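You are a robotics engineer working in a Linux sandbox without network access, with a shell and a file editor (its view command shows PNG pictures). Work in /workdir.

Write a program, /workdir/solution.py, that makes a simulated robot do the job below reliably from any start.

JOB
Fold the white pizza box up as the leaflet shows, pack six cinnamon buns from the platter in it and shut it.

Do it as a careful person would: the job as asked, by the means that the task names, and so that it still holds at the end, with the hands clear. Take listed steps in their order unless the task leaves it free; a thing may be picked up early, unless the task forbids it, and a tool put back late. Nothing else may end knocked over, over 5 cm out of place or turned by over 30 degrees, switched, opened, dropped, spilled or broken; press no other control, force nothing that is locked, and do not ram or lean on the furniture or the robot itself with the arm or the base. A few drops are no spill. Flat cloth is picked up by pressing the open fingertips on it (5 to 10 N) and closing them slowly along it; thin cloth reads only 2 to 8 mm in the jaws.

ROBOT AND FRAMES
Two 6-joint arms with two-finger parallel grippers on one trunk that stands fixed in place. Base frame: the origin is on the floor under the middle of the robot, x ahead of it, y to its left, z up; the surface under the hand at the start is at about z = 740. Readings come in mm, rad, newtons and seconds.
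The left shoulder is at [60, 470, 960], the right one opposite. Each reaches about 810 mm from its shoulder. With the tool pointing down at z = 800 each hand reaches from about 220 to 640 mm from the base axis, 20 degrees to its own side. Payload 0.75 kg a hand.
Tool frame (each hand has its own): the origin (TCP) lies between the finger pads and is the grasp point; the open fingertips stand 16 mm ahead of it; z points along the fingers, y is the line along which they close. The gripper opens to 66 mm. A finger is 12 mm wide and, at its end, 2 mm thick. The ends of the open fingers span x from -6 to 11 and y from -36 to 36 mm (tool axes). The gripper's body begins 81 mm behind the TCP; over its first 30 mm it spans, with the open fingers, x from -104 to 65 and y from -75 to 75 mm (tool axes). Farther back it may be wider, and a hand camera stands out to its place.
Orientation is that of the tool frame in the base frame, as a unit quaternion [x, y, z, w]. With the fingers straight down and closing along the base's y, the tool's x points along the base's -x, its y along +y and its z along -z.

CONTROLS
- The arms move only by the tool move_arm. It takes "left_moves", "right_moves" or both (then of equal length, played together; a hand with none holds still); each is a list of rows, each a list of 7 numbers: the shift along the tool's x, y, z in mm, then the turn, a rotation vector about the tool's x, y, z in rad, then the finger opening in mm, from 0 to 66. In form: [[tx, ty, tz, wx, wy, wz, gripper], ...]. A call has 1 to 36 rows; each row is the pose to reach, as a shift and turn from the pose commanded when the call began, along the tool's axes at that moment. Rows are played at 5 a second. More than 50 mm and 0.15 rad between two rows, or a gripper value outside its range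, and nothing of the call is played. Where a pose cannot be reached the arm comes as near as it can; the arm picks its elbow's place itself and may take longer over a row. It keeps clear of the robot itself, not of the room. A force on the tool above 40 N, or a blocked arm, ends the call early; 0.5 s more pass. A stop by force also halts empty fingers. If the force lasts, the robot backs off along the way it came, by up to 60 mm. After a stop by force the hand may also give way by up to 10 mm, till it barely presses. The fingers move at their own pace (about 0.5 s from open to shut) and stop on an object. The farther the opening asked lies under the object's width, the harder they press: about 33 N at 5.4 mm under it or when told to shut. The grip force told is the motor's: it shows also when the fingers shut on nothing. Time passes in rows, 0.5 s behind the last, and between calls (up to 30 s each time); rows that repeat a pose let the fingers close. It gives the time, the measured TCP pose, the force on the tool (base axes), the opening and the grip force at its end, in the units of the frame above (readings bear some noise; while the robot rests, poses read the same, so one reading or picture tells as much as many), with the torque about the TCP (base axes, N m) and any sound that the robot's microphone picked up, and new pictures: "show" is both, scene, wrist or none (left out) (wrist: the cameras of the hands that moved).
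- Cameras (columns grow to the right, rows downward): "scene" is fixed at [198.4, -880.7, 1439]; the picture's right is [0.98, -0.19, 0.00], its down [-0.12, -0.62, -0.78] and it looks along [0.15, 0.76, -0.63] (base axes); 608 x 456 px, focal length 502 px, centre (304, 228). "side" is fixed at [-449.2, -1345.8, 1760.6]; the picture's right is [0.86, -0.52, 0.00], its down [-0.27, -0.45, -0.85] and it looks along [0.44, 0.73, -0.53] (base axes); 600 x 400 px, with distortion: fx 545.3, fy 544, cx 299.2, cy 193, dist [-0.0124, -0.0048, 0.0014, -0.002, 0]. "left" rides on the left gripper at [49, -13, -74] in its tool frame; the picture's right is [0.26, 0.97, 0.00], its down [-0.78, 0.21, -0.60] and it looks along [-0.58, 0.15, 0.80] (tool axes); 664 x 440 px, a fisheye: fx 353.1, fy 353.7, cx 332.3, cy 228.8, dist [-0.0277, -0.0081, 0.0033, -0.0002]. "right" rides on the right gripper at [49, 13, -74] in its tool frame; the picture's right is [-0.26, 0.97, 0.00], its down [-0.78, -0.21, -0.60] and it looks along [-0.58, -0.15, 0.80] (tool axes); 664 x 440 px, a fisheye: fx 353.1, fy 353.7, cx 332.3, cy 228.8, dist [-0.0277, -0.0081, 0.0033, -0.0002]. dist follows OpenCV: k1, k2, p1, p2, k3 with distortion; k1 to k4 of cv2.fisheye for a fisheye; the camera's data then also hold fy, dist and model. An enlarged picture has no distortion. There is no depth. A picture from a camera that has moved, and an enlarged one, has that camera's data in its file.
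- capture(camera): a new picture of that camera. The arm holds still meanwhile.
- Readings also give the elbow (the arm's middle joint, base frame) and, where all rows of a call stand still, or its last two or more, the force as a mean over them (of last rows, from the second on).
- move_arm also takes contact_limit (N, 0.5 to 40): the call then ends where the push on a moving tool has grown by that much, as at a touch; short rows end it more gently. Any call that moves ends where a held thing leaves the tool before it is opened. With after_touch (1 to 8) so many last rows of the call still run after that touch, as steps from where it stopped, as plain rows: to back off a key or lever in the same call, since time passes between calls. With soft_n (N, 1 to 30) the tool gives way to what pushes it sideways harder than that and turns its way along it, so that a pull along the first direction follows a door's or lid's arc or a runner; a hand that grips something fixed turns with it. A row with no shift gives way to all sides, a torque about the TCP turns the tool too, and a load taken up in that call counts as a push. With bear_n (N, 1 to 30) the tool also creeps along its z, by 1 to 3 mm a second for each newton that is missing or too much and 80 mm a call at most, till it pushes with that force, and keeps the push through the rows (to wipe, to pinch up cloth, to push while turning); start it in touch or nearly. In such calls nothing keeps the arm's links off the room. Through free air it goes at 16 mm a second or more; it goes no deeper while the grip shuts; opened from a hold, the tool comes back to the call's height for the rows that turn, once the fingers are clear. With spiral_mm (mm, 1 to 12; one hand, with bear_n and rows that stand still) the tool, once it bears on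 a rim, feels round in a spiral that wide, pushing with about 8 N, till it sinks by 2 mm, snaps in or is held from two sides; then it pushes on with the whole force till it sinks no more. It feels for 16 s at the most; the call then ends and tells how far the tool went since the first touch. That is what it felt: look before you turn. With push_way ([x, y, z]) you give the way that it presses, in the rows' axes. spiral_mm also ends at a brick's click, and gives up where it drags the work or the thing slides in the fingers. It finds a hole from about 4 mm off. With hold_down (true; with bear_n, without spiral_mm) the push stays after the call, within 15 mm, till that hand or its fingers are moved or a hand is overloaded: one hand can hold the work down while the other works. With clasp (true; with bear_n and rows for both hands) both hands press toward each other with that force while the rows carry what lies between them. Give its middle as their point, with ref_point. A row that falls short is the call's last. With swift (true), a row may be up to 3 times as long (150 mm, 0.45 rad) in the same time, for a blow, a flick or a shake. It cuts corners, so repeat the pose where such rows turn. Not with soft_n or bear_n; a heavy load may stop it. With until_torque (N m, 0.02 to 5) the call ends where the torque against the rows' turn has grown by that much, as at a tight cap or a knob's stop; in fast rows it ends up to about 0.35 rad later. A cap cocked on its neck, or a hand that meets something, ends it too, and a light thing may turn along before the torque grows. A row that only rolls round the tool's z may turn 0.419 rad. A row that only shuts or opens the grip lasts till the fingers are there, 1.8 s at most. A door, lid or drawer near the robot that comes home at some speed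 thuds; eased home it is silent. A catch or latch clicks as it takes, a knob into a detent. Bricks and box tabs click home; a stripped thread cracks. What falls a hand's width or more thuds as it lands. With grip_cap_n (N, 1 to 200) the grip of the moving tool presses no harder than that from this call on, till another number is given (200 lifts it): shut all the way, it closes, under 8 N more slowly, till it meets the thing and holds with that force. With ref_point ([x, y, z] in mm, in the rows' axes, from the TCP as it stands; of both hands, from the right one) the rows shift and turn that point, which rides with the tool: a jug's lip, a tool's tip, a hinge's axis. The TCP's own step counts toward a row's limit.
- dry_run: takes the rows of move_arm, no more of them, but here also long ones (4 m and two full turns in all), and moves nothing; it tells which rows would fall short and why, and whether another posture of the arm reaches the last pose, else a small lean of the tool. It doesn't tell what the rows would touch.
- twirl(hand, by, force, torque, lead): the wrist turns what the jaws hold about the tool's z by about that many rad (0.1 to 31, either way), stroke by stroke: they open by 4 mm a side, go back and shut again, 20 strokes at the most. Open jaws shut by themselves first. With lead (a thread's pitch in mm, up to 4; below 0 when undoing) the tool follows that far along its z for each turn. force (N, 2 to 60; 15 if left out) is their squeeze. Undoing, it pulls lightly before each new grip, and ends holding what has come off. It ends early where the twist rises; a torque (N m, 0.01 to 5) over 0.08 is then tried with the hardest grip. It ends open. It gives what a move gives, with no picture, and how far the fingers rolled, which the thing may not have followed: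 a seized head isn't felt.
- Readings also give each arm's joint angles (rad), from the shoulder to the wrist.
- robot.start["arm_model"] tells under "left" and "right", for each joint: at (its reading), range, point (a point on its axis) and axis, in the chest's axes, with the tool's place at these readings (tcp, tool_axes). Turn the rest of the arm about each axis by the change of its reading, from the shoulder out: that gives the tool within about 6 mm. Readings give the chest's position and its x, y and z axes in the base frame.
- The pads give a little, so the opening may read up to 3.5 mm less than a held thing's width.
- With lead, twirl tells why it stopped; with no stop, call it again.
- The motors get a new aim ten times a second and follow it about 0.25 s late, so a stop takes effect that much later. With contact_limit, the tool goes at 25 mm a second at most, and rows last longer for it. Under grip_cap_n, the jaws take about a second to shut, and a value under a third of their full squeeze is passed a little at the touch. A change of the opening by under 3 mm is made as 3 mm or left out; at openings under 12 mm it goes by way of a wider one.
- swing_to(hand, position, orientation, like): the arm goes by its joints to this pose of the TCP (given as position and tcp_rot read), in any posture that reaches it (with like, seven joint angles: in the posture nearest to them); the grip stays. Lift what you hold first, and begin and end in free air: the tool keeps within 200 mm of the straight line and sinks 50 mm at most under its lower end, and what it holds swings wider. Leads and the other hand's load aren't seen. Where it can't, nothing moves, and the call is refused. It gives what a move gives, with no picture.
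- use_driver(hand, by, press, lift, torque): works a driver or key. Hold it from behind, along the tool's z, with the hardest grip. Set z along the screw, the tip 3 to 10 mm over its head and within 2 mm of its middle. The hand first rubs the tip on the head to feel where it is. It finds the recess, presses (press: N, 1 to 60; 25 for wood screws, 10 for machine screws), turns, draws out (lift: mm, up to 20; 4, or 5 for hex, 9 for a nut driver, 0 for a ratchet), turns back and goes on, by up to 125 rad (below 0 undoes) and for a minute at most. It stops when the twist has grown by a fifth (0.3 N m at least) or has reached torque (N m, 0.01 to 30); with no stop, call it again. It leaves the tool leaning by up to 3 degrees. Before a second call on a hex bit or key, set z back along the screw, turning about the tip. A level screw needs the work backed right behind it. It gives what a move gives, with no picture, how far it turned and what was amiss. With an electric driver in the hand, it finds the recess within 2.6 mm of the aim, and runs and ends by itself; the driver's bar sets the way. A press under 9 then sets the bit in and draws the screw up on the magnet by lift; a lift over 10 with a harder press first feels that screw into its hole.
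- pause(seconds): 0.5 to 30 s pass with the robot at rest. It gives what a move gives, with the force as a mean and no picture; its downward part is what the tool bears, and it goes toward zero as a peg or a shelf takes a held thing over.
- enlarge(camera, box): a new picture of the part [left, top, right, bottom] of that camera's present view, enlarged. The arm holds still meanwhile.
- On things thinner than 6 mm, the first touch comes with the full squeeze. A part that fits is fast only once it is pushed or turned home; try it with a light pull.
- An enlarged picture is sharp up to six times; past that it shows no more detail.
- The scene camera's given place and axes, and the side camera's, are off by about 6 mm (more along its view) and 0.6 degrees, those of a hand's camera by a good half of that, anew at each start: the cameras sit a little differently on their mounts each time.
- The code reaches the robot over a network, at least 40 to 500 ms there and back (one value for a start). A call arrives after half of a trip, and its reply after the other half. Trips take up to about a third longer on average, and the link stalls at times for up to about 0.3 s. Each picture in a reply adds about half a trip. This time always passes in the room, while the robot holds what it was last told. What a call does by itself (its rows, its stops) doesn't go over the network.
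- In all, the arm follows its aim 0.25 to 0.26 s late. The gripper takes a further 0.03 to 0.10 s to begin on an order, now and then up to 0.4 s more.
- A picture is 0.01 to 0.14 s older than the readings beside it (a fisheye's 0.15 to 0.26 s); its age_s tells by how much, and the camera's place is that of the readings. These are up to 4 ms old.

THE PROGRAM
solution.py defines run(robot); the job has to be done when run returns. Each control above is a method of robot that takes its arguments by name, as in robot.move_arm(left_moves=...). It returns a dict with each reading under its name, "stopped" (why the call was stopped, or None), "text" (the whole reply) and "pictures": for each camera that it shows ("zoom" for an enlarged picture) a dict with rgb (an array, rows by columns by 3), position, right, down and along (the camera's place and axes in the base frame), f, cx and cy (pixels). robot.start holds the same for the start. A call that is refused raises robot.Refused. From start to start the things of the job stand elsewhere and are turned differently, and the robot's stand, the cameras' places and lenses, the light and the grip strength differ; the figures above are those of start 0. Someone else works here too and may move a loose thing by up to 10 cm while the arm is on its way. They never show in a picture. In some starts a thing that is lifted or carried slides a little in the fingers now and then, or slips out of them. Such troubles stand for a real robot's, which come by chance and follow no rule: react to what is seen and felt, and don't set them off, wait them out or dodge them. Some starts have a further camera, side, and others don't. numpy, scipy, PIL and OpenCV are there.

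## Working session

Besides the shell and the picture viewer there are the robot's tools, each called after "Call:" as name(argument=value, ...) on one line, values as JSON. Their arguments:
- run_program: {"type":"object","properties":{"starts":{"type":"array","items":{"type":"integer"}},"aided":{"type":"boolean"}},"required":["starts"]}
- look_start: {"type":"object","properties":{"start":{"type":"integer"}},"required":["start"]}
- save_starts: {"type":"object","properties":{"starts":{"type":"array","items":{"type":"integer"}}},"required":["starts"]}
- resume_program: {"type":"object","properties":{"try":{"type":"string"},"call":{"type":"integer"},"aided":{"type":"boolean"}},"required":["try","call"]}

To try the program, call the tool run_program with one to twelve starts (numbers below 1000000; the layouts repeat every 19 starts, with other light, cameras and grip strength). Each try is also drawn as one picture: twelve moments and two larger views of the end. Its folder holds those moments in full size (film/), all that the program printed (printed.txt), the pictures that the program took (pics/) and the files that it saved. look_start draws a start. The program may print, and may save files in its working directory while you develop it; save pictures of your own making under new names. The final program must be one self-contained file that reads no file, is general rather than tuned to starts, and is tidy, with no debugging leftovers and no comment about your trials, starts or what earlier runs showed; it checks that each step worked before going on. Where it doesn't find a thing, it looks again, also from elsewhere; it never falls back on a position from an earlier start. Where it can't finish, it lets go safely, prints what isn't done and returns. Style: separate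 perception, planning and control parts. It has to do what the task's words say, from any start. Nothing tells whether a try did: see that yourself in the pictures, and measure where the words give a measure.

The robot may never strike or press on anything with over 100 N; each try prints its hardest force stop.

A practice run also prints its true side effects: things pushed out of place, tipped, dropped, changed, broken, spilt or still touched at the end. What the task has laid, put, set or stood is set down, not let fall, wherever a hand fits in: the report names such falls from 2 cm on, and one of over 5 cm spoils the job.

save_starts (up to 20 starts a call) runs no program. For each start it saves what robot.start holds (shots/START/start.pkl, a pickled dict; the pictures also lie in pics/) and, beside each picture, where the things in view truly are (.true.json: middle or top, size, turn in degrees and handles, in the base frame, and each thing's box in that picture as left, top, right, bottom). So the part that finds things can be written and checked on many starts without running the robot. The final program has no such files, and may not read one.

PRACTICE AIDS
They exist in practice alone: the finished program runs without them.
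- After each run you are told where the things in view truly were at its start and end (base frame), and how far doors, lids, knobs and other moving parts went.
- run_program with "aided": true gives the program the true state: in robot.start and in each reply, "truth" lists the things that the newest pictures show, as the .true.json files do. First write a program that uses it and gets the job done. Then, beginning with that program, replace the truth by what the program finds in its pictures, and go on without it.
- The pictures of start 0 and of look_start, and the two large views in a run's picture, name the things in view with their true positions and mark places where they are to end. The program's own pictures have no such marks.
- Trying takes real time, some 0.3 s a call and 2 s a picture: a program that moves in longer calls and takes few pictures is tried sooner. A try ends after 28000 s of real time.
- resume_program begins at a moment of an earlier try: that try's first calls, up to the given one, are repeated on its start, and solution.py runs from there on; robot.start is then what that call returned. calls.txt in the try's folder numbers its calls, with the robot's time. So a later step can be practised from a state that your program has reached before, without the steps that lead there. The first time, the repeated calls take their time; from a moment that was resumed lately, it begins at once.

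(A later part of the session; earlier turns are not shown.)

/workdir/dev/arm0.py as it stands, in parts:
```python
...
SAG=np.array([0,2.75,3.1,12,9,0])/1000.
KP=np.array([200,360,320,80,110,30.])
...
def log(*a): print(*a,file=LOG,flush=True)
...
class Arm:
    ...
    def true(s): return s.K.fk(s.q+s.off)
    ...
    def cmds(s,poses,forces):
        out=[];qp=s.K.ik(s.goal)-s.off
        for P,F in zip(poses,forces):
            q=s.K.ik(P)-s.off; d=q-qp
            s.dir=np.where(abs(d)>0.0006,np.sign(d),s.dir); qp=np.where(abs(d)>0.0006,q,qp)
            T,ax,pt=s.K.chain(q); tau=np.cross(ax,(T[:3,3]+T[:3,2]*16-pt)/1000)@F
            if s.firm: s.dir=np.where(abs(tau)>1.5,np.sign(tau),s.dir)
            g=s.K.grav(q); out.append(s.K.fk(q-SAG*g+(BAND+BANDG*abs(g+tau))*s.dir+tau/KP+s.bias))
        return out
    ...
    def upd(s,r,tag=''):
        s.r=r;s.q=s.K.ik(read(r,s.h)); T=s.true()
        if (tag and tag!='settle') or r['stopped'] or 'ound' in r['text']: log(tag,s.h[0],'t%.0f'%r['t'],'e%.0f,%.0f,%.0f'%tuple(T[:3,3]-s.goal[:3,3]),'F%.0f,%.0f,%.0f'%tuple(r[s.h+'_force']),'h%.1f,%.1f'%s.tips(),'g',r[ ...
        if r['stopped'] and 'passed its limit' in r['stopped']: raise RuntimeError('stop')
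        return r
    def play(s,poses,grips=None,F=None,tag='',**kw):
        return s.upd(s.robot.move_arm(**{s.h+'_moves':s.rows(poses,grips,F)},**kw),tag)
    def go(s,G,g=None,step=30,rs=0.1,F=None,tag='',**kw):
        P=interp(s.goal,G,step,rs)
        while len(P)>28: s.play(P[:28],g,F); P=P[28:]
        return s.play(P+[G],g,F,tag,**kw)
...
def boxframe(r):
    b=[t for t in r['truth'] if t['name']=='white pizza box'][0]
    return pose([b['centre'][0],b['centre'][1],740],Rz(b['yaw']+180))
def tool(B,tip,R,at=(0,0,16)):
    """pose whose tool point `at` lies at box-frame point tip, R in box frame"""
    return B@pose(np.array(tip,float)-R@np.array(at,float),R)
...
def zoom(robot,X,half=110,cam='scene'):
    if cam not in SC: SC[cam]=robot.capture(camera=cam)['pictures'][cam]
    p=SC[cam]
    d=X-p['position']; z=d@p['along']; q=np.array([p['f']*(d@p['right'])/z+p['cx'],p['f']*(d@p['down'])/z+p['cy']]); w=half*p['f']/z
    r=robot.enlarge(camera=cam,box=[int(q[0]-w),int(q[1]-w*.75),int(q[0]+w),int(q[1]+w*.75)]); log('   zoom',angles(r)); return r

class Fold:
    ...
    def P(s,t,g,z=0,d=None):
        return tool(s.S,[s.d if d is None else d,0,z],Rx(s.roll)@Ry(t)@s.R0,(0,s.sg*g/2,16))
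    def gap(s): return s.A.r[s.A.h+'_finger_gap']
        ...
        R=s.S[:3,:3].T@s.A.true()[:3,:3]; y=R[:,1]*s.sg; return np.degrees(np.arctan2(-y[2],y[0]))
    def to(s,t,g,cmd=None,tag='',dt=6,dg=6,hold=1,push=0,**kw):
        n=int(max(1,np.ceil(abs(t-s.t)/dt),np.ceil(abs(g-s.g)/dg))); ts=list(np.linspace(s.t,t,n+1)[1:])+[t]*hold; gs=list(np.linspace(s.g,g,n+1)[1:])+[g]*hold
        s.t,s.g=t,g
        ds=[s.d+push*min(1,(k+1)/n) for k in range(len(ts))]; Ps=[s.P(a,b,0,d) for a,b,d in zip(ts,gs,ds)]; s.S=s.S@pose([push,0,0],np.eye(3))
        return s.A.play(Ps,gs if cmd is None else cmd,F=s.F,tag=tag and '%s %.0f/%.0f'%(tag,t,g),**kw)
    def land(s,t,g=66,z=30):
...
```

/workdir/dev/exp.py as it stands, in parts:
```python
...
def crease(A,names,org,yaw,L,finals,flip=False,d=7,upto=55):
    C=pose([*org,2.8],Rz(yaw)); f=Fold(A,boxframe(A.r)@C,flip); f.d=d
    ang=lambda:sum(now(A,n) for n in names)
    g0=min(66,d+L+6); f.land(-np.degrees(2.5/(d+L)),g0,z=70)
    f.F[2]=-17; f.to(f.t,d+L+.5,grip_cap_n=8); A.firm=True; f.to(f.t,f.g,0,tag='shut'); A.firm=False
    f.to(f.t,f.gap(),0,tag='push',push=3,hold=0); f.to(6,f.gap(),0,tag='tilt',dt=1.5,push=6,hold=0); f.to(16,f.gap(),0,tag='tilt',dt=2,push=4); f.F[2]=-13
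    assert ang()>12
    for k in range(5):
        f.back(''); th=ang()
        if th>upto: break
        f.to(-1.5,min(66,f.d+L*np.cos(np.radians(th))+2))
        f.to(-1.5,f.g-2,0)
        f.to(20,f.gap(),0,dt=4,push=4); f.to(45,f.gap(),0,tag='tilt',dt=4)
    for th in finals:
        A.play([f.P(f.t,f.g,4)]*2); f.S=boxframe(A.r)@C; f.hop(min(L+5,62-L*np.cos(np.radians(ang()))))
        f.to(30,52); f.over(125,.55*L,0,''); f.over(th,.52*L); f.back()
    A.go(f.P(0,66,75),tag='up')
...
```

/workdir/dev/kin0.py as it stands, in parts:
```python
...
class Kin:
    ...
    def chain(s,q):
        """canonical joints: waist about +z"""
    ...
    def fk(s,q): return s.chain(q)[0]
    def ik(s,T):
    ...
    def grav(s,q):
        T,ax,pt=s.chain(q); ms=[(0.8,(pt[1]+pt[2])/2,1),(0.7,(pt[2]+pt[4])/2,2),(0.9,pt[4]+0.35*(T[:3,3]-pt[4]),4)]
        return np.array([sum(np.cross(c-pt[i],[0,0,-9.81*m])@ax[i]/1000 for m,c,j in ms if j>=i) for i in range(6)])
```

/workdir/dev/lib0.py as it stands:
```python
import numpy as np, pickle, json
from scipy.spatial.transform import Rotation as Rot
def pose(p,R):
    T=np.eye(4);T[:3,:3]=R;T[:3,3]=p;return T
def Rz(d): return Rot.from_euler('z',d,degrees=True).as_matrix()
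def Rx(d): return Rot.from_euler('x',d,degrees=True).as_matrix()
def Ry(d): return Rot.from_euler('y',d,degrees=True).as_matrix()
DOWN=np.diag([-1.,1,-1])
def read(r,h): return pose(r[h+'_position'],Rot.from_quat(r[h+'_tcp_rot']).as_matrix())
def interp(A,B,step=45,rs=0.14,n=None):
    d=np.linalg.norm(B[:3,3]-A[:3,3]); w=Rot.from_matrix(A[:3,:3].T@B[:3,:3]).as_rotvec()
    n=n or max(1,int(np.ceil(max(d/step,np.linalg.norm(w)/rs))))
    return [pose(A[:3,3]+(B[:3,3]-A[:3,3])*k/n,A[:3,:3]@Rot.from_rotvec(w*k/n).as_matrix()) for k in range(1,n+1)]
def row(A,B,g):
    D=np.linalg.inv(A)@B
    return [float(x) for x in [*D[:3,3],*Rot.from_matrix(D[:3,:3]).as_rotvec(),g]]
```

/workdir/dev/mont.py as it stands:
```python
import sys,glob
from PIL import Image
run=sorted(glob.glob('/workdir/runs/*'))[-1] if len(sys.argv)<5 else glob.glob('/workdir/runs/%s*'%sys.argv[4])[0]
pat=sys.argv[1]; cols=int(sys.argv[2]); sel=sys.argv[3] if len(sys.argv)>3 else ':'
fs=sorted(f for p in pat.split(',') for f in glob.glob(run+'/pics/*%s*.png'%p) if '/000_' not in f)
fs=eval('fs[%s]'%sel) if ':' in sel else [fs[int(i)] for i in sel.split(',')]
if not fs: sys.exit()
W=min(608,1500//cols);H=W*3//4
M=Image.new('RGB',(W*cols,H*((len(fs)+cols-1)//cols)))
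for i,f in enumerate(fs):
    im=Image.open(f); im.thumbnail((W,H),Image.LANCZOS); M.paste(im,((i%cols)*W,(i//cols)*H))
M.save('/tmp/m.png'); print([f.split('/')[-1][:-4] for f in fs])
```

Call:
resume_program(try="014_start12", call=56, aided=true)

```text
start 12: the program crashed; ended at 125 s after 11 calls; force stops 0; side effects: none; picture: runs/015_start12/film.png
truly, at the start (base frame, mm): white pizza box middle [437.0, -230.0, 741.0], turned -178.0 degrees; cinnamon bun middle [392.0, 38.0, 762.0], turned 165.0 degrees; white pizza box inside top [437.0, -231.0, 743.0], turned -178.0 degrees; cinnamon bun middle [561.0, 63.0, 762.0], turned 73.0 degrees; cinnamon bun middle [477.0, 50.0, 762.0], turned -61.0 degrees; cinnamon bun middle [548.0, 146.0, 762.0], turned 6.0 degrees; cinnamon bun middle [380.0, 121.0, 762.0], turned 98.0 degrees; cinnamon bun middle [464.0, 133.0, 762.0], turned -128.0 degrees; white pizza box right front ear middle [305.0, -122.0, 741.0], turned to -0.0 degrees (shut 90.0, open 0.0); white pizza box right side middle [309.0, -234.0, 741.0], turned to 0.0 degrees (shut 90.0, open 0.0); white pizza box front wall middle [433.0, -116.0, 741.0], turned to -0.0 degrees (shut 90.0, open 0.0); white pizza box wall top middle [432.0, -86.0, 741.0], turned to -0.0 degrees (shut 90.0, open 0.0); white pizza box inner wall middle [431.0, -57.0, 741.0], turned to -0.0 degrees (shut 90.0, open 0.0); white pizza box right back ear middle [314.0, -347.0, 741.0], turned to 0.0 degrees (shut 90.0, open 0.0); white pizza box back wall middle [441.0, -343.0, 741.0], turned to -0.0 degrees (shut 90.0, open 0.0); platter middle [470.0, 92.0, 745.0], turned -82.0 degrees
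truly, at the end (base frame, mm): white pizza box middle [426.0, -230.0, 741.0], turned -177.0 degrees; cinnamon bun middle [392.0, 38.0, 762.0], turned 165.0 degrees; white pizza box inside top [426.0, -231.0, 743.0], turned -177.0 degrees; cinnamon bun middle [561.0, 63.0, 762.0], turned 73.0 degrees; cinnamon bun middle [477.0, 50.0, 762.0], turned -61.0 degrees; cinnamon bun middle [548.0, 146.0, 762.0], turned 6.0 degrees; cinnamon bun middle [380.0, 121.0, 762.0], turned 98.0 degrees; cinnamon bun middle [464.0, 133.0, 762.0], turned -128.0 degrees; white pizza box left side middle [554.0, -223.0, 742.0], turned to 0.8 degrees (shut 90.0, open 0.0); white pizza box left front ear middle [548.0, -111.0, 742.0], turned to 0.1 degrees (shut 90.0, open 0.0); white pizza box left back ear middle [560.0, -335.0, 742.0], turned to 0.0 degrees (shut 90.0, open 0.0); white pizza box front wall middle [420.0, -117.0, 742.0], turned to 0.0 degrees (shut 90.0, open 0.0); white pizza box back wall middle [432.0, -343.0, 742.0], turned to 0.0 degrees (shut 90.0, open 0.0); white pizza box wall top middle [418.0, -87.0, 742.0], turned to -0.0 degrees (shut 90.0, open 0.0); white pizza box inner wall middle [417.0, -57.0, 742.0], turned to -0.0 degrees (shut 90.0, open 0.0); white pizza box right side middle [319.0, -235.0, 767.0], turned to 77.1 degrees (shut 90.0, open 0.0)
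truly, parts that move: white pizza box right front ear turns from 90 (shut) to 0 (open) degrees: -0 at the start, -3.5 to -0 on the way, -0.9 at the end; white pizza box right side turns from 90 (shut) to 0 (open) degrees: 0 at the start, 0 to 137.6 on the way, 77.1 at the end; white pizza box front wall turns from 90 (shut) to 0 (open) degrees: -0 at the start, -0 to 0.1 on the way, 0 at the end; white pizza box wall top turns from 90 (shut) to 0 (open) degrees: -0 at the start, -0 to -0 on the way, -0 at the end; white pizza box inner wall turns from 90 (shut) to 0 (open) degrees: -0 at the start, -0 to -0 on the way, -0 at the end; white pizza box right back ear turns from 90 (shut) to 0 (open) degrees: 0 at the start, -3.6 to 0 on the way, -0.9 at the end; white pizza box back wall turns from 90 (shut) to 0 (open) degrees: -0 at the start, -0 to 0.1 on the way, 0 at the end; white pizza box left side turns from 90 (shut) to 0 (open) degrees: 0 at the start, 0 to 0.8 on the way, 0.8 at the end
Traceback (most recent call last):
  File "solution.py", line 10, in run
    stages(robot,init,[('drag',drag),
    ~~~~~~^^^^^^^^^^^^^^^^^^^^^^^^^^^
  File "/workdir/dev/exp.py", line 18, in stages
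    log('==',name); f(robot,J)
                    ~^^^^^^^^^
  File "solution.py", line 12, in <lambda>
    ('ls',lambda r,J:crease(J['R'],['left side'],(101.5,0),180,53.5,[142,146],True)),
                     ~~~~~~^^^^^^^^^^^^^^^^^^^^^^^^^^^^^^^^^^^^^^^^^^^^^^^^^^^^^^^^
  File "/workdir/dev/exp.py", line 36, in crease
    assert ang()>12
           ^^^^^^^^
AssertionError
```

```bash
cd /workdir && dev/L; python3 dev/mont.py zoom,right 3
```

```text
runs/015_start12
== ls
press r t114 e-2,1,0 F2,1,20 h0.5,3.3 g 64.8 0.1   [425 -229 741 3 t0]
   tilt -2.41
firm -2/61 r t116 e-3,-0,-0 F-11,-7,27 h0.2,2.8 g 61.8 0.1   [423 -230 741 3 t0]
shut -2/61 r t122 e-2,-0,0 F-9,-4,28 h0.3,3.1 g 60.4 6.0   [424 -230 741 3 t0]
tilt 16/60 r t125 e-10,-1,-3 F8,5,3 h12.1,3.7 g 32.8 0.1   [425 -230 741 3 t0] | ls 1 | rs 77
Traceback (most recent call last):
    fh = fp.fileno()
         ^^^^^^^^^
AttributeError: '_idat' object has no attribute 'fileno'

During handling of the above exception, another exception occurred:

Traceback (most recent call last):
  File "/workdir/dev/mont.py", line 11, in <module>
    M.save('/tmp/m.png'); print([f.split('/')[-1][:-4] for f in fs])
    ~~~~~~^^^^^^^^^^^^^^
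ValueError: cannot write empty image
```

```bash
cd /workdir && python3 - <<'E'
s=open('dev/arm0.py').read()
s=s.replace("dt=6,dg=6,hold=1,**kw):","dt=6,dg=6,hold=1,push=0,**kw):")
s=s.replace("""        return s.A.play([s.P(a,b) for a,b in zip(ts,gs)],""","""        ds=[s.d+push*min(1,(k+1)/n) for k in range(len(ts))]; Ps=[s.P(a,b,0,d) for a,b,d in zip(ts,gs,ds)]; s.S=s.S@pose([push,0,0],np.eye(3))
        return s.A.play(Ps,""")
open('dev/arm0.py','w').write(s)
s=open('dev/exp.py').read()
s=s.replace("""f.to(f.t,f.g,tag='firm'); f.to(f.t,f.g,0,tag='shut'); A.firm=False
    f.to(16,f.gap(),0,tag='tilt',dt=2);""","""f.to(f.t,f.g,0,tag='shut'); A.firm=False
    f.to(f.t,f.gap(),0,tag='push',push=3,hold=0); f.to(6,f.gap(),0,tag='tilt',dt=1.5,push=6,hold=0); f.to(16,f.gap(),0,tag='tilt',dt=2,push=4);""")
s=s.replace("f.to(20,f.gap(),0,dt=4)","f.to(20,f.gap(),0,dt=4,push=4)")
s=s.replace("log('==',name); f(robot,J)","""log('==',name)
        try: f(robot,J)
        except Exception:
            import traceback; log(''.join(traceback.format_exc().splitlines(True)[-5:])); zoom(robot,J['R'].true()[:3,3],150); return""")
open('dev/exp.py','w').write(s)
E
sed -i 's/^W=min/if not fs: sys.exit()\nW=min/' dev/mont.py
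```

```text
(no output)
```

Call:
resume_program(try="014_start12", call=56, aided=true)

```text
start 12: the program ran to its end; ended at 121 s after 12 calls; force stops 0; side effects: buns box left side is still touched; picture: runs/016_start12/film.png
truly, at the start (base frame, mm): white pizza box middle [437.0, -230.0, 741.0], turned -178.0 degrees; cinnamon bun middle [392.0, 38.0, 762.0], turned 165.0 degrees; white pizza box inside top [437.0, -231.0, 743.0], turned -178.0 degrees; cinnamon bun middle [561.0, 63.0, 762.0], turned 73.0 degrees; cinnamon bun middle [477.0, 50.0, 762.0], turned -61.0 degrees; cinnamon bun middle [548.0, 146.0, 762.0], turned 6.0 degrees; cinnamon bun middle [380.0, 121.0, 762.0], turned 98.0 degrees; cinnamon bun middle [464.0, 133.0, 762.0], turned -128.0 degrees; white pizza box right front ear middle [305.0, -122.0, 741.0], turned to -0.0 degrees (shut 90.0, open 0.0); white pizza box right side middle [309.0, -234.0, 741.0], turned to 0.0 degrees (shut 90.0, open 0.0); white pizza box front wall middle [433.0, -116.0, 741.0], turned to -0.0 degrees (shut 90.0, open 0.0); white pizza box wall top middle [432.0, -86.0, 741.0], turned to -0.0 degrees (shut 90.0, open 0.0); white pizza box inner wall middle [431.0, -57.0, 741.0], turned to -0.0 degrees (shut 90.0, open 0.0); white pizza box right back ear middle [314.0, -347.0, 741.0], turned to 0.0 degrees (shut 90.0, open 0.0); white pizza box back wall middle [441.0, -343.0, 741.0], turned to -0.0 degrees (shut 90.0, open 0.0); platter middle [470.0, 92.0, 745.0], turned -82.0 degrees
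truly, at the end (base frame, mm): white pizza box middle [396.0, -238.0, 741.0], turned -175.0 degrees; cinnamon bun middle [392.0, 38.0, 762.0], turned 165.0 degrees; white pizza box inside top [396.0, -239.0, 743.0], turned -175.0 degrees; cinnamon bun middle [561.0, 63.0, 762.0], turned 73.0 degrees; cinnamon bun middle [477.0, 50.0, 762.0], turned -61.0 degrees; cinnamon bun middle [548.0, 146.0, 762.0], turned 6.0 degrees; cinnamon bun middle [380.0, 121.0, 762.0], turned 98.0 degrees; cinnamon bun middle [464.0, 133.0, 762.0], turned -128.0 degrees; white pizza box left side middle [524.0, -227.0, 741.0], turned to -0.0 degrees (shut 90.0, open 0.0); white pizza box left front ear middle [514.0, -115.0, 742.0], turned to 0.0 degrees (shut 90.0, open 0.0); white pizza box left back ear middle [533.0, -339.0, 742.0], turned to 0.0 degrees (shut 90.0, open 0.0); white pizza box front wall middle [387.0, -125.0, 742.0], turned to 0.0 degrees (shut 90.0, open 0.0); white pizza box back wall middle [406.0, -350.0, 742.0], turned to 0.0 degrees (shut 90.0, open 0.0); white pizza box wall top middle [384.0, -95.0, 742.0], turned to -0.0 degrees (shut 90.0, open 0.0); white pizza box inner wall middle [382.0, -66.0, 742.0], turned to 0.0 degrees (shut 90.0, open 0.0); white pizza box right side middle [289.0, -247.0, 767.0], turned to 76.9 degrees (shut 90.0, open 0.0)
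truly, parts that move: white pizza box right front ear turns from 90 (shut) to 0 (open) degrees: -0 at the start, -0.9 to -0 on the way, -0.9 at the end; white pizza box right side turns from 90 (shut) to 0 (open) degrees: 0 at the start, 0 to 77.3 on the way, 76.9 at the end; white pizza box front wall turns from 90 (shut) to 0 (open) degrees: -0 at the start, -0 to -0 on the way, 0 at the end; white pizza box wall top turns from 90 (shut) to 0 (open) degrees: -0 at the start, -0 to -0 on the way, -0 at the end; white pizza box inner wall turns from 90 (shut) to 0 (open) degrees: -0 at the start, -0 to -0 on the way, 0 at the end; white pizza box right back ear turns from 90 (shut) to 0 (open) degrees: 0 at the start, -0.9 to 0 on the way, -0.9 at the end; white pizza box back wall turns from 90 (shut) to 0 (open) degrees: -0 at the start, -0 to -0 on the way, 0 at the end; white pizza box left side turns from 90 (shut) to 0 (open) degrees: 0 at the start, 0 to 0.5 on the way, -0 at the end
```

```bash
cd /workdir && dev/L; python3 dev/mont.py zoom,right 3
```

```text
runs/016_start12
== ls
press r t111 e2,1,1 F-0,-1,17 h0.8,3.2 g 66.0 1.7   [425 -229 741 3 t0]
   tilt -2.09
shut -2/61 r t114 e-3,-1,0 F-11,-7,26 h0.5,3.2 g 58.0 9.5   [422 -231 741 3 t0]
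push -2/58 r t115 e-2,-3,1 F8,4,-2 h1.4,3.6 g 49.6 0.4   [414 -232 742 3 t0]
tilt 6/50 r t117 e-5,-3,-1 F10,4,1 h5.4,3.7 g 18.6 0.3   [404 -234 741 4 t0]
tilt 16/19 r t120 e-3,-4,-2 F12,5,-0 h3.7,3.7 g 0.0 20.0   [396 -238 741 5 t0] | rs 77
                     ~~~~~~^^^^^^^^^^^^^^^^^^^^^^^^^^^^^^^^^^^^^^^^^^^^^^^^^^^^^^^^
  File "/workdir/dev/exp.py", line 39, in crease
    assert ang()>12
           ^^^^^^^^
AssertionError

   zoom [396 -238 741 5 t0] | rs 77
['089_zoom']
```

```bash
cd /workdir && sed -i 's/abs(g+tau)/abs(g-tau)/' dev/arm0.py && sed -i "s/f.F\[2\]=-17;/f.F[2]=-15;/; s/A.firm=True; //; s/f.to(f.t,f.gap(),0,tag='push',push=3,hold=0); f.to(6,f.gap(),0,tag='tilt',dt=1.5,push=6,hold=0); f.to(16,f.gap(),0,tag='tilt',dt=2,push=4)/f.to(16,f.gap(),0,tag='tilt',dt=2,push=6)/; s/f.back(''); th/f.back(); th/" dev/exp.py
```

```text
(no output)
```

Call:
resume_program(try="014_start12", call=56, aided=true)

```text
start 12: the program ran to its end; ended at 125 s after 12 calls; force stops 0; side effects: buns box left side is still touched; picture: runs/017_start12/film.png
truly, at the start (base frame, mm): white pizza box middle [437.0, -230.0, 741.0], turned -178.0 degrees; cinnamon bun middle [392.0, 38.0, 762.0], turned 165.0 degrees; white pizza box inside top [437.0, -231.0, 743.0], turned -178.0 degrees; cinnamon bun middle [561.0, 63.0, 762.0], turned 73.0 degrees; cinnamon bun middle [477.0, 50.0, 762.0], turned -61.0 degrees; cinnamon bun middle [548.0, 146.0, 762.0], turned 6.0 degrees; cinnamon bun middle [380.0, 121.0, 762.0], turned 98.0 degrees; cinnamon bun middle [464.0, 133.0, 762.0], turned -128.0 degrees; white pizza box right front ear middle [305.0, -122.0, 741.0], turned to -0.0 degrees (shut 90.0, open 0.0); white pizza box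 right side middle [309.0, -234.0, 741.0], turned to 0.0 degrees (shut 90.0, open 0.0); white pizza box front wall middle [433.0, -116.0, 741.0], turned to -0.0 degrees (shut 90.0, open 0.0); white pizza box wall top middle [432.0, -86.0, 741.0], turned to -0.0 degrees (shut 90.0, open 0.0); white pizza box inner wall middle [431.0, -57.0, 741.0], turned to -0.0 degrees (shut 90.0, open 0.0); white pizza box right back ear middle [314.0, -347.0, 741.0], turned to 0.0 degrees (shut 90.0, open 0.0); white pizza box back wall middle [441.0, -343.0, 741.0], turned to -0.0 degrees (shut 90.0, open 0.0); platter middle [470.0, 92.0, 745.0], turned -82.0 degrees
truly, at the end (base frame, mm): white pizza box middle [427.0, -229.0, 742.0], turned -177.0 degrees; cinnamon bun middle [392.0, 38.0, 762.0], turned 165.0 degrees; white pizza box inside top [427.0, -230.0, 743.0], turned -177.0 degrees; cinnamon bun middle [561.0, 63.0, 762.0], turned 73.0 degrees; cinnamon bun middle [477.0, 50.0, 762.0], turned -61.0 degrees; cinnamon bun middle [548.0, 146.0, 762.0], turned 6.0 degrees; cinnamon bun middle [380.0, 121.0, 762.0], turned 98.0 degrees; cinnamon bun middle [464.0, 133.0, 762.0], turned -128.0 degrees; white pizza box left side middle [555.0, -223.0, 742.0], turned to 0.0 degrees (shut 90.0, open 0.0); white pizza box left front ear middle [549.0, -110.0, 742.0], turned to 0.1 degrees (shut 90.0, open 0.0); white pizza box left back ear middle [560.0, -335.0, 742.0], turned to 0.0 degrees (shut 90.0, open 0.0); white pizza box front wall middle [421.0, -115.0, 742.0], turned to 0.0 degrees (shut 90.0, open 0.0); white pizza box back wall middle [432.0, -342.0, 742.0], turned to -0.0 degrees (shut 90.0, open 0.0); white pizza box wall top middle [420.0, -86.0, 742.0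], turned to -0.0 degrees (shut 90.0, open 0.0); white pizza box inner wall middle [419.0, -56.0, 742.0], turned to -0.0 degrees (shut 90.0, open 0.0); white pizza box right side middle [319.0, -234.0, 767.0], turned to 77.1 degrees (shut 90.0, open 0.0)
truly, parts that move: white pizza box right front ear turns from 90 (shut) to 0 (open) degrees: -0 at the start, -0.9 to -0 on the way, -0.9 at the end; white pizza box right side turns from 90 (shut) to 0 (open) degrees: 0 at the start, 0 to 77.3 on the way, 77.1 at the end; white pizza box front wall turns from 90 (shut) to 0 (open) degrees: -0 at the start, -0 to -0 on the way, 0 at the end; white pizza box wall top turns from 90 (shut) to 0 (open) degrees: -0 at the start, -0 to -0 on the way, -0 at the end; white pizza box inner wall turns from 90 (shut) to 0 (open) degrees: -0 at the start, -0 to -0 on the way, -0 at the end; white pizza box right back ear turns from 90 (shut) to 0 (open) degrees: 0 at the start, -0.9 to 0 on the way, -0.9 at the end; white pizza box back wall turns from 90 (shut) to 0 (open) degrees: -0 at the start, -0 to -0 on the way, -0 at the end; white pizza box left side turns from 90 (shut) to 0 (open) degrees: 0 at the start, 0 to 0.1 on the way, 0 at the end
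```

```bash
cd /workdir && dev/L; python3 dev/mont.py zoom,right 3
```

```text
runs/017_start12
== ls
press r t114 e2,2,1 F6,3,7 h0.8,3.2 g 65.2 0.0   [425 -229 741 3 t0]
   tilt -2.09
shut -2/61 r t121 e0,1,1 F6,2,7 h1.2,3.4 g 56.0 8.7   [425 -229 741 3 t0]
tilt 16/56 r t124 e-3,1,-3 F4,3,7 h10.9,4.0 g 26.4 0.2   [424 -229 741 3 t0] | rs 77
                     ~~~~~~^^^^^^^^^^^^^^^^^^^^^^^^^^^^^^^^^^^^^^^^^^^^^^^^^^^^^^^^
  File "/workdir/dev/exp.py", line 39, in crease
    assert ang()>12
           ^^^^^^^^
AssertionError

   zoom [425 -229 741 3 t0] | rs 77
['090_zoom']
```

```bash
cd /workdir && cat dev/sag3.py; python3 -c "
import pickle
d=pickle.load(open('runs/006_start1/rec.pkl','rb')); print(type(d),len(d)); x=d[3]; print([type(a) for a in x]); print([k for a in x if isinstance(a,dict) for k in a])"
```

```text
import sys; sys.path.insert(0,'/workdir/dev')
from kin0 import *
np.set_printoptions(suppress=True,precision=2,linewidth=170)
for s in (1,6,13):
  st,rec=pickle.load(open(f'runs/006_start{s}/rec.pkl','rb'))
  for h in rec:
    K=Kin(h);E=[];D=[];GG=[];MV=[];qp=None;Q=[]
    for G,Pv,r in rec[h]:
        q=K.ik(read(r,h)); qc=K.ik(G); E.append(1000*(q-qc)); D.append(qc-K.ik(Pv)); GG.append(K.grav(q)); MV.append(q-(q if qp is None else qp)); qp=q;Q.append(q)
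    E,D,GG,MV,Q=map(np.array,(E,D,GG,MV,Q)); o=''
    for j in range(6):
        ok=(abs(MV[:,j])>0.004)&(np.sign(MV[:,j])==np.sign(D[:,j])); d=np.sign(D[:,j]); g=GG[:,j]
        A=np.c_[g,-d,-d*abs(g)][ok] if j==1 else np.c_[g,-d][ok]
        x=np.linalg.lstsq(A,E[ok,j],rcond=1e-6)[0]; o+=' | %s %.1f'%(x,(A@x-E[ok,j]).std())
    print(s,h[0],o)
    if s==6 and h=='right':
        for j in (1,2):
            ok=(abs(MV[:,j])>0.004)&(np.sign(MV[:,j])==np.sign(D[:,j]))
            for sg in (1,-1):
                k=ok&(np.sign(D[:,j])==sg); i=np.argsort(GG[k,j]); print('  j',j,sg,' '.join('%.1f:%.0f(%.0f)'%t for t in zip(GG[k,j][i],E[k,j][i],1000*D[k,j][i])))
<class 'tuple'> 2Traceback (most recent call last):
  File "<string>", line 3, in <module>
    d=pickle.load(open('runs/006_start1/rec.pkl','rb')); print(type(d),len(d)); x=d[3]; print([type(a) for a in x]); print([k for a in x if isinstance(a,dict) for k in a])
                                                                                  ~^^^
IndexError: tuple index out of range
```

```bash
cd /workdir && cat > dev/sag4.py <<'E'
import sys; sys.path.insert(0,'/workdir/dev')
from kin0 import *
np.set_printoptions(suppress=True,precision=2,linewidth=170)
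for s in (1,6,13):
  st,rec=pickle.load(open(f'runs/006_start{s}/rec.pkl','rb'))
  for h in rec:
    K=Kin(h);E=[];GG=[];TA=[];MV=[];qp=None;D=[]
    for G,Pv,r in rec[h]:
        q=K.ik(read(r,h)); qc=K.ik(G); E.append(qc-q); GG.append(K.grav(q)); T,ax,pt=K.chain(q); D.append(qc-K.ik(Pv)); MV.append(q-(q if qp is None else qp)); qp=q
        TA.append(np.cross(ax,(T[:3,3]-pt)/1000)@r[h+'_force']+ax@r[h+'_torque'])
    E,GG,TA,MV,D=map(np.array,(E,GG,TA,MV,D)); o='';o2=''
    for j in range(6):
        A=np.c_[-E[:,j],GG[:,j]]; x=np.linalg.lstsq(A,TA[:,j],rcond=1e-6)[0]; o+=' | %s %.2f'%(x,(A@x-TA[:,j]).std())
        ok=(abs(MV[:,j])>0.004)&(np.sign(MV[:,j])==np.sign(D[:,j])); d=np.sign(D[:,j]); g=GG[:,j]
        A=np.c_[-d,-d*abs(g),g][ok]; x=np.linalg.lstsq(A,TA[ok,j],rcond=1e-6)[0]; o2+=' | %s %.2f'%(x,(A@x-TA[ok,j]).std())
    print(s,h[0],o); print('    ',o2); 
print(GG.min(0),GG.max(0))
E
python3 dev/sag4.py
```

```text
1 l  | [88.25  0.  ] 0.58 | [10.32  0.04] 1.18 | [197.85  -0.51] 2.14 | [ 3.51 -0.28] 0.18 | [-99.8    1.22] 2.15 | [6.75 0.  ] 0.08
      | [0.36 0.   0.  ] 0.61 | [ 8.73 -1.08  0.04] 0.76 | [-5.14  2.2   0.04] 1.21 | [ 0.05 -0.8   0.11] 0.19 | [-0.49 -4.35  1.53] 1.74 | [0.07 0.   0.  ] 0.06
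1 r  | [36.28  0.  ] 0.85 | [-19.8   0.1] 0.56 | [262.36  -0.74] 2.10 | [-26.14   0.83] 0.25 | [-170.91    2.2 ] 2.18 | [10.97  0.  ] 0.07
      | [0.24 0.   0.  ] 0.76 | [ 0.61 -0.12  0.04] 0.55 | [-0.65  1.19 -0.02] 0.77 | [-0.07  0.4   0.16] 0.26 | [-1.22 -4.23  2.21] 1.24 | [0.11 0.   0.  ] 0.04
6 l  | [75.28  0.  ] 0.47 | [4.69 0.08] 1.22 | [272.69  -0.86] 1.48 | [-5.85 -1.18] 0.16 | [-243.31    2.31] 1.96 | [6.7 0. ] 0.08
      | [0.33 0.   0.  ] 0.47 | [ 3.02 -0.35  0.09] 1.09 | [-5.78  2.5  -0.  ] 0.88 | [-0.05 -0.19 -0.68] 0.15 | [-1.59  1.39  0.35] 1.94 | [0.09 0.   0.  ] 0.05
6 r  | [37.55  0.  ] 0.53 | [7.7 0. ] 0.58 | [271.87  -0.82] 1.27 | [-7.99  0.  ] 0.33 | [-132.39    2.16] 1.41 | [7.82 0.  ] 0.08
      | [0.2 0.  0. ] 0.50 | [ 1.08 -0.2   0.02] 0.47 | [0.51 0.72 0.08] 0.58 | [ 0.09 -1.51 -0.15] 0.31 | [-0.37 -1.97  0.64] 1.27 | [0.09 0.   0.  ] 0.06
13 l  | [67.37  0.  ] 0.51 | [-1.19  0.07] 1.32 | [232.05  -0.51] 2.47 | [-1.41 -0.4 ] 0.15 | [32.68  1.95] 2.51 | [6.37 0.  ] 0.08
      | [0.33 0.   0.  ] 0.45 | [ 6.33 -0.75  0.04] 1.20 | [-3.67  1.84  0.03] 1.20 | [-0.07  1.05 -0.84] 0.15 | [-2.17  4.39  3.16] 2.06 | [0.09 0.   0.  ] 0.04
13 r  | [32.59  0.  ] 0.54 | [10.6   0.01] 0.53 | [287.34  -0.73] 0.87 | [-11.3    0.22] 0.28 | [-206.64    2.18] 1.29 | [8.26 0.  ] 0.06
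      | [0.19 0.   0.  ] 0.50 | [ 0.89 -0.13  0.05] 0.41 | [0.49 0.64 0.07] 0.60 | [ 0.02 -0.54 -0.16] 0.28 | [-0.54 -1.24 -0.06] 1.25 | [0.08 0.   0.  ] 0.05
[ 0.    2.55  1.64 -0.22 -0.34  0.  ] [0.   8.01 3.35 0.23 0.21 0.  ]
```

```bash
cd /workdir && cp solution.py dev/sol_exp1.py && cat > solution.py <<'E'
import sys; sys.path.insert(0,'/workdir/dev')
from exp import *
def run(robot):
    A=Arm(robot,'right',np.radians([0,-.22,.34,-.53,.08,1.27])); D=[]
    R0=Rz(90)@DOWN; W=pose([0,0,740],np.eye(3))
    def raw(qc,tag):
        C=A.K.fk(qc); r=robot.move_arm(right_moves=[row(A.C,X,A.g) for X in interp(A.C,C,10,.1)+[C]*2]); A.C=C; A.upd(r)
        D.append((tag,qc,A.q.copy(),np.array(r['right_force']),np.array(r['right_torque']),boxframe(r)[:2,3]))
    for p in ((340,-330),(420,-230),(520,-200)):
        T=tool(W,[*p,2.8],R0); A.go(pose(T[:3,3]+[0,0,30],R0),20); A.go(T,step=6)
        q=A.K.ik(T)-A.off; Tt,ax,pt=A.K.chain(q); Jt=np.cross(ax,(Tt[:3,3]+Tt[:3,2]*16-pt)/1000); q0=q-SAG*A.K.grav(q)
        for F in (0,6,12,18,24,18,12,6,0,15): raw(q0+Jt@[0,0,-F]/KP,('F',p,F))
        qb=q0+Jt@[0,0,-15]/KP; e=np.array([p[0]-60,p[1]+470,0.]);e/=np.linalg.norm(e)
        for s in (4,8,12,16,20,24,16,8,0,-4,-8,-12,-16,-20,-24,0):
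            raw(qb+A.K.ik(pose(T[:3,3]+e*s,R0))-A.K.ik(T),('S',p,s))
        A.go(pose(T[:3,3]+[0,0,30],R0))
    pickle.dump(D,open('D.pkl','wb'))
E
```

```text
(no output)
```

Call:
run_program(starts=[12], aided=true)

```text
start 12: the program ran to its end; ended at 130 s after 87 calls; force stops 0; side effects: none; picture: runs/018_start12/film.png
truly, at the start (base frame, mm): white pizza box middle [437.0, -230.0, 741.0], turned -178.0 degrees; cinnamon bun middle [392.0, 38.0, 762.0], turned 165.0 degrees; white pizza box inside top [437.0, -231.0, 743.0], turned -178.0 degrees; cinnamon bun middle [561.0, 63.0, 762.0], turned 73.0 degrees; cinnamon bun middle [477.0, 50.0, 762.0], turned -61.0 degrees; cinnamon bun middle [548.0, 146.0, 762.0], turned 6.0 degrees; cinnamon bun middle [380.0, 121.0, 762.0], turned 98.0 degrees; cinnamon bun middle [464.0, 133.0, 762.0], turned -128.0 degrees; white pizza box right front ear middle [305.0, -122.0, 741.0], turned to -0.0 degrees (shut 90.0, open 0.0); white pizza box right side middle [309.0, -234.0, 741.0], turned to 0.0 degrees (shut 90.0, open 0.0); white pizza box front wall middle [433.0, -116.0, 741.0], turned to -0.0 degrees (shut 90.0, open 0.0); white pizza box wall top middle [432.0, -86.0, 741.0], turned to -0.0 degrees (shut 90.0, open 0.0); white pizza box inner wall middle [431.0, -57.0, 741.0], turned to -0.0 degrees (shut 90.0, open 0.0); white pizza box right back ear middle [314.0, -347.0, 741.0], turned to 0.0 degrees (shut 90.0, open 0.0); white pizza box back wall middle [441.0, -343.0, 741.0], turned to -0.0 degrees (shut 90.0, open 0.0); platter middle [470.0, 92.0, 745.0], turned -82.0 degrees
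truly, at the end (base frame, mm): white pizza box middle [421.0, -239.0, 742.0], turned -177.0 degrees; cinnamon bun middle [392.0, 38.0, 762.0], turned 165.0 degrees; white pizza box inside top [421.0, -241.0, 743.0], turned -177.0 degrees; cinnamon bun middle [561.0, 63.0, 762.0], turned 73.0 degrees; cinnamon bun middle [477.0, 50.0, 762.0], turned -61.0 degrees; cinnamon bun middle [548.0, 146.0, 762.0], turned 6.0 degrees; cinnamon bun middle [380.0, 121.0, 762.0], turned 98.0 degrees; cinnamon bun middle [464.0, 133.0, 762.0], turned -128.0 degrees; white pizza box left side middle [549.0, -232.0, 742.0], turned to -0.0 degrees (shut 90.0, open 0.0); white pizza box left front ear middle [542.0, -119.0, 742.0], turned to 0.1 degrees (shut 90.0, open 0.0); white pizza box front wall middle [415.0, -126.0, 742.0], turned to 0.0 degrees (shut 90.0, open 0.0); white pizza box left back ear middle [555.0, -344.0, 742.0], turned to 0.1 degrees (shut 90.0, open 0.0); white pizza box wall top middle [413.0, -96.0, 742.0], turned to -0.0 degrees (shut 90.0, open 0.0); white pizza box inner wall middle [411.0, -67.0, 742.0], turned to -0.0 degrees (shut 90.0, open 0.0); white pizza box back wall middle [428.0, -352.0, 742.0], turned to -0.0 degrees (shut 90.0, open 0.0); white pizza box right side middle [293.0, -247.0, 742.0], turned to 0.0 degrees (shut 90.0, open 0.0)
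truly, parts that move: white pizza box right front ear turns from 90 (shut) to 0 (open) degrees: -0 at the start, -0 to -0 on the way, 0 at the end; white pizza box right side turns from 90 (shut) to 0 (open) degrees: 0 at the start, 0 to 0 on the way, 0 at the end; white pizza box front wall turns from 90 (shut) to 0 (open) degrees: -0 at the start, -0 to -0 on the way, 0 at the end; white pizza box wall top turns from 90 (shut) to 0 (open) degrees: -0 at the start, -0 to -0 on the way, -0 at the end; white pizza box inner wall turns from 90 (shut) to 0 (open) degrees: -0 at the start, -0 to -0 on the way, -0 at the end; white pizza box right back ear turns from 90 (shut) to 0 (open) degrees: 0 at the start, 0 to 0 on the way, 0 at the end; white pizza box back wall turns from 90 (shut) to 0 (open) degrees: -0 at the start, -0 to -0 on the way, -0 at the end; white pizza box right lid wing turns from 90 (shut) to 0 (open) degrees: 0 at the start, 0 to 0 on the way, 0 at the end
```

```bash
cd /workdir && cat > /tmp/a.py <<'E'
import sys,glob; sys.path.insert(0,'/workdir/dev')
from kin0 import *
np.set_printoptions(suppress=True,precision=1,linewidth=170)
D=pickle.load(open(sorted(glob.glob('runs/*/D.pkl'))[-1],'rb')); K=Kin('right')
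for tag,qc,q,F,Tq,b in D:
    p=tag[1]; e=np.array([p[0]-60,p[1]+470,0.]);e/=np.linalg.norm(e); T=K.fk(q)
    if tag[0]=='F' and tag[2]==0: print(p,'g',K.grav(q))
    if p[0]!=420: print(tag[0],tag[2],'r%.1f z%.1f'%((T[:3,3]-[*p,0])@e,T[2,3]-758.8),'Fr %.0f Fz %.0f'%(F@e,F[2]),'box %.0f'%(b@e[:2]),(1000*(qc-q))[[1,2,4]])
E
python3 /tmp/a.py
```

```text
(340, -330) g [ 0.   5.1  1.8 -0.   0.   0. ]
F 0 r2.0 z0.1 Fr -2 Fz 1 box 288 [-12.7  -5.5  -3. ]
F 6 r2.3 z0.1 Fr 3 Fz 6 box 288 [-7.1 -3.4 -0.1]
F 12 r2.3 z0.0 Fr 1 Fz 9 box 288 [-2.4 -0.1 -0.6]
F 18 r2.3 z0.0 Fr -0 Fz 10 box 288 [ 2.8  2.7 -0.6]
F 24 r2.1 z-0.0 Fr -1 Fz 13 box 288 [9.3 3.1 3.3]
F 18 r2.1 z-0.0 Fr -1 Fz 15 box 288 [4.  0.3 3.3]
F 12 r2.2 z0.0 Fr 2 Fz 9 box 288 [-2.2 -0.4 -0.4]
F 6 r1.5 z0.1 Fr -3 Fz 3 box 288 [-6.6 -4.4 -2.1]
(340, -330) g [0.  5.1 1.8 0.  0.  0. ]
F 0 r1.4 z0.2 Fr -3 Fz 1 box 288 [-12.   -6.3  -4.8]
F 15 r1.7 z0.0 Fr 0 Fz 10 box 288 [ 0.6  0.5 -2.1]
S 4 r1.8 z0.0 Fr -7 Fz 13 box 288 [  6.2 -11.2  -0.4]
S 8 r2.4 z-0.0 Fr -11 Fz 18 box 288 [  9.5 -18.1  -5. ]
S 12 r3.2 z-0.2 Fr -16 Fz 22 box 288 [ 10.  -20.7 -15.5]
S 16 r6.9 z-0.1 Fr -16 Fz 22 box 292 [ 10.8 -21.8 -15.3]
S 20 r11.1 z-0.1 Fr -16 Fz 20 box 296 [ 11.2 -22.6 -13. ]
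S 24 r15.8 z-0.1 Fr -15 Fz 21 box 301 [ 10.  -19.9 -14.4]
S 16 r15.7 z-0.1 Fr 2 Fz 14 box 301 [  0.    1.  -12.8]
S 8 r15.1 z-0.1 Fr 11 Fz 6 box 301 [-5.2 11.9  5. ]
S 0 r7.9 z-0.0 Fr 11 Fz 5 box 295 [-6.2 14.6  3.3]
S -4 r3.7 z-0.1 Fr 11 Fz 5 box 291 [-6.2 13.9  4. ]
S -8 r-0.7 z-0.0 Fr 10 Fz 5 box 287 [-5.1 12.4  4.4]
S -12 r-4.3 z-0.0 Fr 11 Fz 5 box 284 [-5.7 13.6  3.8]
S -16 r-8.5 z-0.0 Fr 11 Fz 5 box 280 [-5.3 12.9  4.1]
S -20 r-11.9 z0.1 Fr 11 Fz 5 box 276 [-6.  14.9  2.7]
S -24 r-16.1 z0.1 Fr 11 Fz 5 box 273 [-5.5 14.1  3.2]
S 0 r-8.9 z-0.1 Fr -16 Fz 22 box 279 [ 11.  -22.3 -13.1]
(420, -230) g [ 0.   7.   2.6 -0.  -0.   0. ]
(420, -230) g [ 0.   6.9  2.6 -0.   0.   0. ]
(520, -200) g [ 0.   8.5  3.2 -0.   0.   0. ]
F 0 r1.3 z0.6 Fr -1 Fz 1 box 245 [-21.4 -10.2  -3.2]
F 6 r1.2 z0.4 Fr -6 Fz 4 box 245 [-12.5  -6.   -2.4]
F 12 r1.3 z0.4 Fr -2 Fz 7 box 245 [-3.9 -0.4 -2.7]
F 18 r1.3 z0.3 Fr 1 Fz 12 box 245 [ 4.9  4.5 -2.4]
F 24 r1.4 z0.2 Fr 8 Fz 16 box 245 [15.   6.7  1.7]
F 18 r1.3 z0.3 Fr 6 Fz 13 box 245 [6.5 1.1 1.8]
F 12 r1.3 z0.4 Fr 3 Fz 8 box 245 [-2.2 -3.8  1.5]
F 6 r1.2 z0.4 Fr -5 Fz 4 box 245 [-10.8  -9.4   1.8]
(520, -200) g [ 0.   8.5  3.2 -0.   0.   0. ]
F 0 r1.4 z0.5 Fr -2 Fz 0 box 244 [-21.3 -10.8  -1.6]
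F 15 r1.3 z0.4 Fr -8 Fz 10 box 244 [ 0.9  1.4 -1.8]
S 4 r1.7 z0.2 Fr -9 Fz 13 box 244 [ 5.8 -9.3 -6.1]
S 8 r4.2 z0.3 Fr -18 Fz 15 box 247 [  8.9 -15.2  -7.2]
S 12 r8.5 z0.3 Fr -17 Fz 14 box 252 [  7.9 -13.3  -8.1]
S 16 r12.8 z0.4 Fr -19 Fz 15 box 255 [  7.5 -12.   -8.4]
S 20 r16.8 z0.1 Fr -18 Fz 14 box 260 [  8.1 -14.3  -5.3]
S 24 r20.9 z0.3 Fr -19 Fz 14 box 264 [  7.  -11.4  -8.5]
S 16 r20.5 z0.4 Fr 13 Fz 9 box 264 [-5.3 13.9  0.7]
S 8 r14.0 z0.4 Fr 17 Fz 7 box 259 [-5.9 15.1  5.9]
S 0 r6.3 z0.4 Fr 17 Fz 7 box 252 [-6.5 16.2  5.3]
S -4 r2.5 z0.5 Fr 16 Fz 8 box 248 [-6.7 17.1  4.7]
S -8 r-1.4 z0.2 Fr 16 Fz 7 box 244 [-7.2 17.   5.3]
S -12 r-5.5 z0.4 Fr 16 Fz 8 box 241 [-6.6 16.5  5.2]
S -16 r-9.1 z0.5 Fr 15 Fz 8 box 238 [-7.2 18.3  4.1]
S -20 r-12.8 z0.5 Fr 15 Fz 8 box 235 [-7.9 19.6  3.4]
S -24 r-17.2 z0.4 Fr 15 Fz 7 box 230 [-6.8 17.   4.9]
S 0 r-4.2 z0.1 Fr -18 Fz 15 box 242 [  9.9 -18.   -4.9]
```

```bash
cd /workdir && cp dev/sol_exp1.py solution.py && sed -i 's/^KP=.*/KP=np.array([130,215,210,80,130,30.])/' dev/arm0.py && sed -i "s/f.F\[2\]=-15;/f.F[2]=-16;/" dev/exp.py
```

```text
(no output)
```

Call:
resume_program(try="014_start12", call=56, aided=true)

```text
start 12: the program ran to its end; ended at 125 s after 12 calls; force stops 0; side effects: buns box is still touched; picture: runs/019_start12/film.png
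truly, at the start (base frame, mm): white pizza box middle [437.0, -230.0, 741.0], turned -178.0 degrees; cinnamon bun middle [392.0, 38.0, 762.0], turned 165.0 degrees; white pizza box inside top [437.0, -231.0, 743.0], turned -178.0 degrees; cinnamon bun middle [561.0, 63.0, 762.0], turned 73.0 degrees; cinnamon bun middle [477.0, 50.0, 762.0], turned -61.0 degrees; cinnamon bun middle [548.0, 146.0, 762.0], turned 6.0 degrees; cinnamon bun middle [380.0, 121.0, 762.0], turned 98.0 degrees; cinnamon bun middle [464.0, 133.0, 762.0], turned -128.0 degrees; white pizza box right front ear middle [305.0, -122.0, 741.0], turned to -0.0 degrees (shut 90.0, open 0.0); white pizza box right side middle [309.0, -234.0, 741.0], turned to 0.0 degrees (shut 90.0, open 0.0); white pizza box front wall middle [433.0, -116.0, 741.0], turned to -0.0 degrees (shut 90.0, open 0.0); white pizza box wall top middle [432.0, -86.0, 741.0], turned to -0.0 degrees (shut 90.0, open 0.0); white pizza box inner wall middle [431.0, -57.0, 741.0], turned to -0.0 degrees (shut 90.0, open 0.0); white pizza box right back ear middle [314.0, -347.0, 741.0], turned to 0.0 degrees (shut 90.0, open 0.0); white pizza box back wall middle [441.0, -343.0, 741.0], turned to -0.0 degrees (shut 90.0, open 0.0); platter middle [470.0, 92.0, 745.0], turned -82.0 degrees
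truly, at the end (base frame, mm): white pizza box middle [426.0, -229.0, 741.0], turned -177.0 degrees; cinnamon bun middle [392.0, 38.0, 762.0], turned 165.0 degrees; white pizza box inside top [426.0, -230.0, 743.0], turned -177.0 degrees; cinnamon bun middle [561.0, 63.0, 762.0], turned 73.0 degrees; cinnamon bun middle [477.0, 50.0, 762.0], turned -61.0 degrees; cinnamon bun middle [548.0, 146.0, 762.0], turned 6.0 degrees; cinnamon bun middle [380.0, 121.0, 762.0], turned 98.0 degrees; cinnamon bun middle [464.0, 133.0, 762.0], turned -128.0 degrees; white pizza box left side middle [554.0, -222.0, 742.0], turned to 0.3 degrees (shut 90.0, open 0.0); white pizza box left back ear middle [560.0, -334.0, 742.0], turned to 0.0 degrees (shut 90.0, open 0.0); white pizza box left front ear middle [547.0, -109.0, 742.0], turned to 0.1 degrees (shut 90.0, open 0.0); white pizza box back wall middle [432.0, -342.0, 742.0], turned to 0.0 degrees (shut 90.0, open 0.0); white pizza box front wall middle [419.0, -116.0, 742.0], turned to 0.0 degrees (shut 90.0, open 0.0); white pizza box wall top middle [418.0, -86.0, 742.0], turned to -0.0 degrees (shut 90.0, open 0.0); white pizza box inner wall middle [416.0, -56.0, 742.0], turned to -0.0 degrees (shut 90.0, open 0.0); white pizza box right side middle [318.0, -235.0, 768.0], turned to 77.1 degrees (shut 90.0, open 0.0)
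truly, parts that move: white pizza box right front ear turns from 90 (shut) to 0 (open) degrees: -0 at the start, -0.9 to -0 on the way, -0.9 at the end; white pizza box right side turns from 90 (shut) to 0 (open) degrees: 0 at the start, 0 to 77.3 on the way, 77.1 at the end; white pizza box front wall turns from 90 (shut) to 0 (open) degrees: -0 at the start, -0 to 0.1 on the way, 0 at the end; white pizza box wall top turns from 90 (shut) to 0 (open) degrees: -0 at the start, -0 to -0 on the way, -0 at the end; white pizza box inner wall turns from 90 (shut) to 0 (open) degrees: -0 at the start, -0 to -0 on the way, -0 at the end; white pizza box right back ear turns from 90 (shut) to 0 (open) degrees: 0 at the start, -0.9 to 0 on the way, -0.9 at the end; white pizza box back wall turns from 90 (shut) to 0 (open) degrees: -0 at the start, -0 to -0 on the way, 0 at the end; white pizza box left side turns from 90 (shut) to 0 (open) degrees: 0 at the start, 0 to 0.3 on the way, 0.3 at the end
```

```bash
cd /workdir && dev/L; python3 dev/mont.py zoom,right 3
```

```text
runs/019_start12
== ls
press r t114 e0,-1,0 F8,4,15 h0.7,3.1 g 65.6 0.2   [425 -229 741 3 t0]
   tilt -2.17
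shut -2/61 r t121 e-0,-1,0 F0,-0,18 h0.8,3.2 g 58.8 6.8   [425 -229 741 3 t0]
tilt 16/59 r t124 e-1,-1,-1 F7,3,16 h15.7,3.8 g 44.2 0.0   [424 -229 741 3 t0] | rs 77
                     ~~~~~~^^^^^^^^^^^^^^^^^^^^^^^^^^^^^^^^^^^^^^^^^^^^^^^^^^^^^^^^
  File "/workdir/dev/exp.py", line 39, in crease
    assert ang()>12
           ^^^^^^^^
AssertionError

   zoom [425 -229 741 3 t0] | rs 77
['090_zoom']
```

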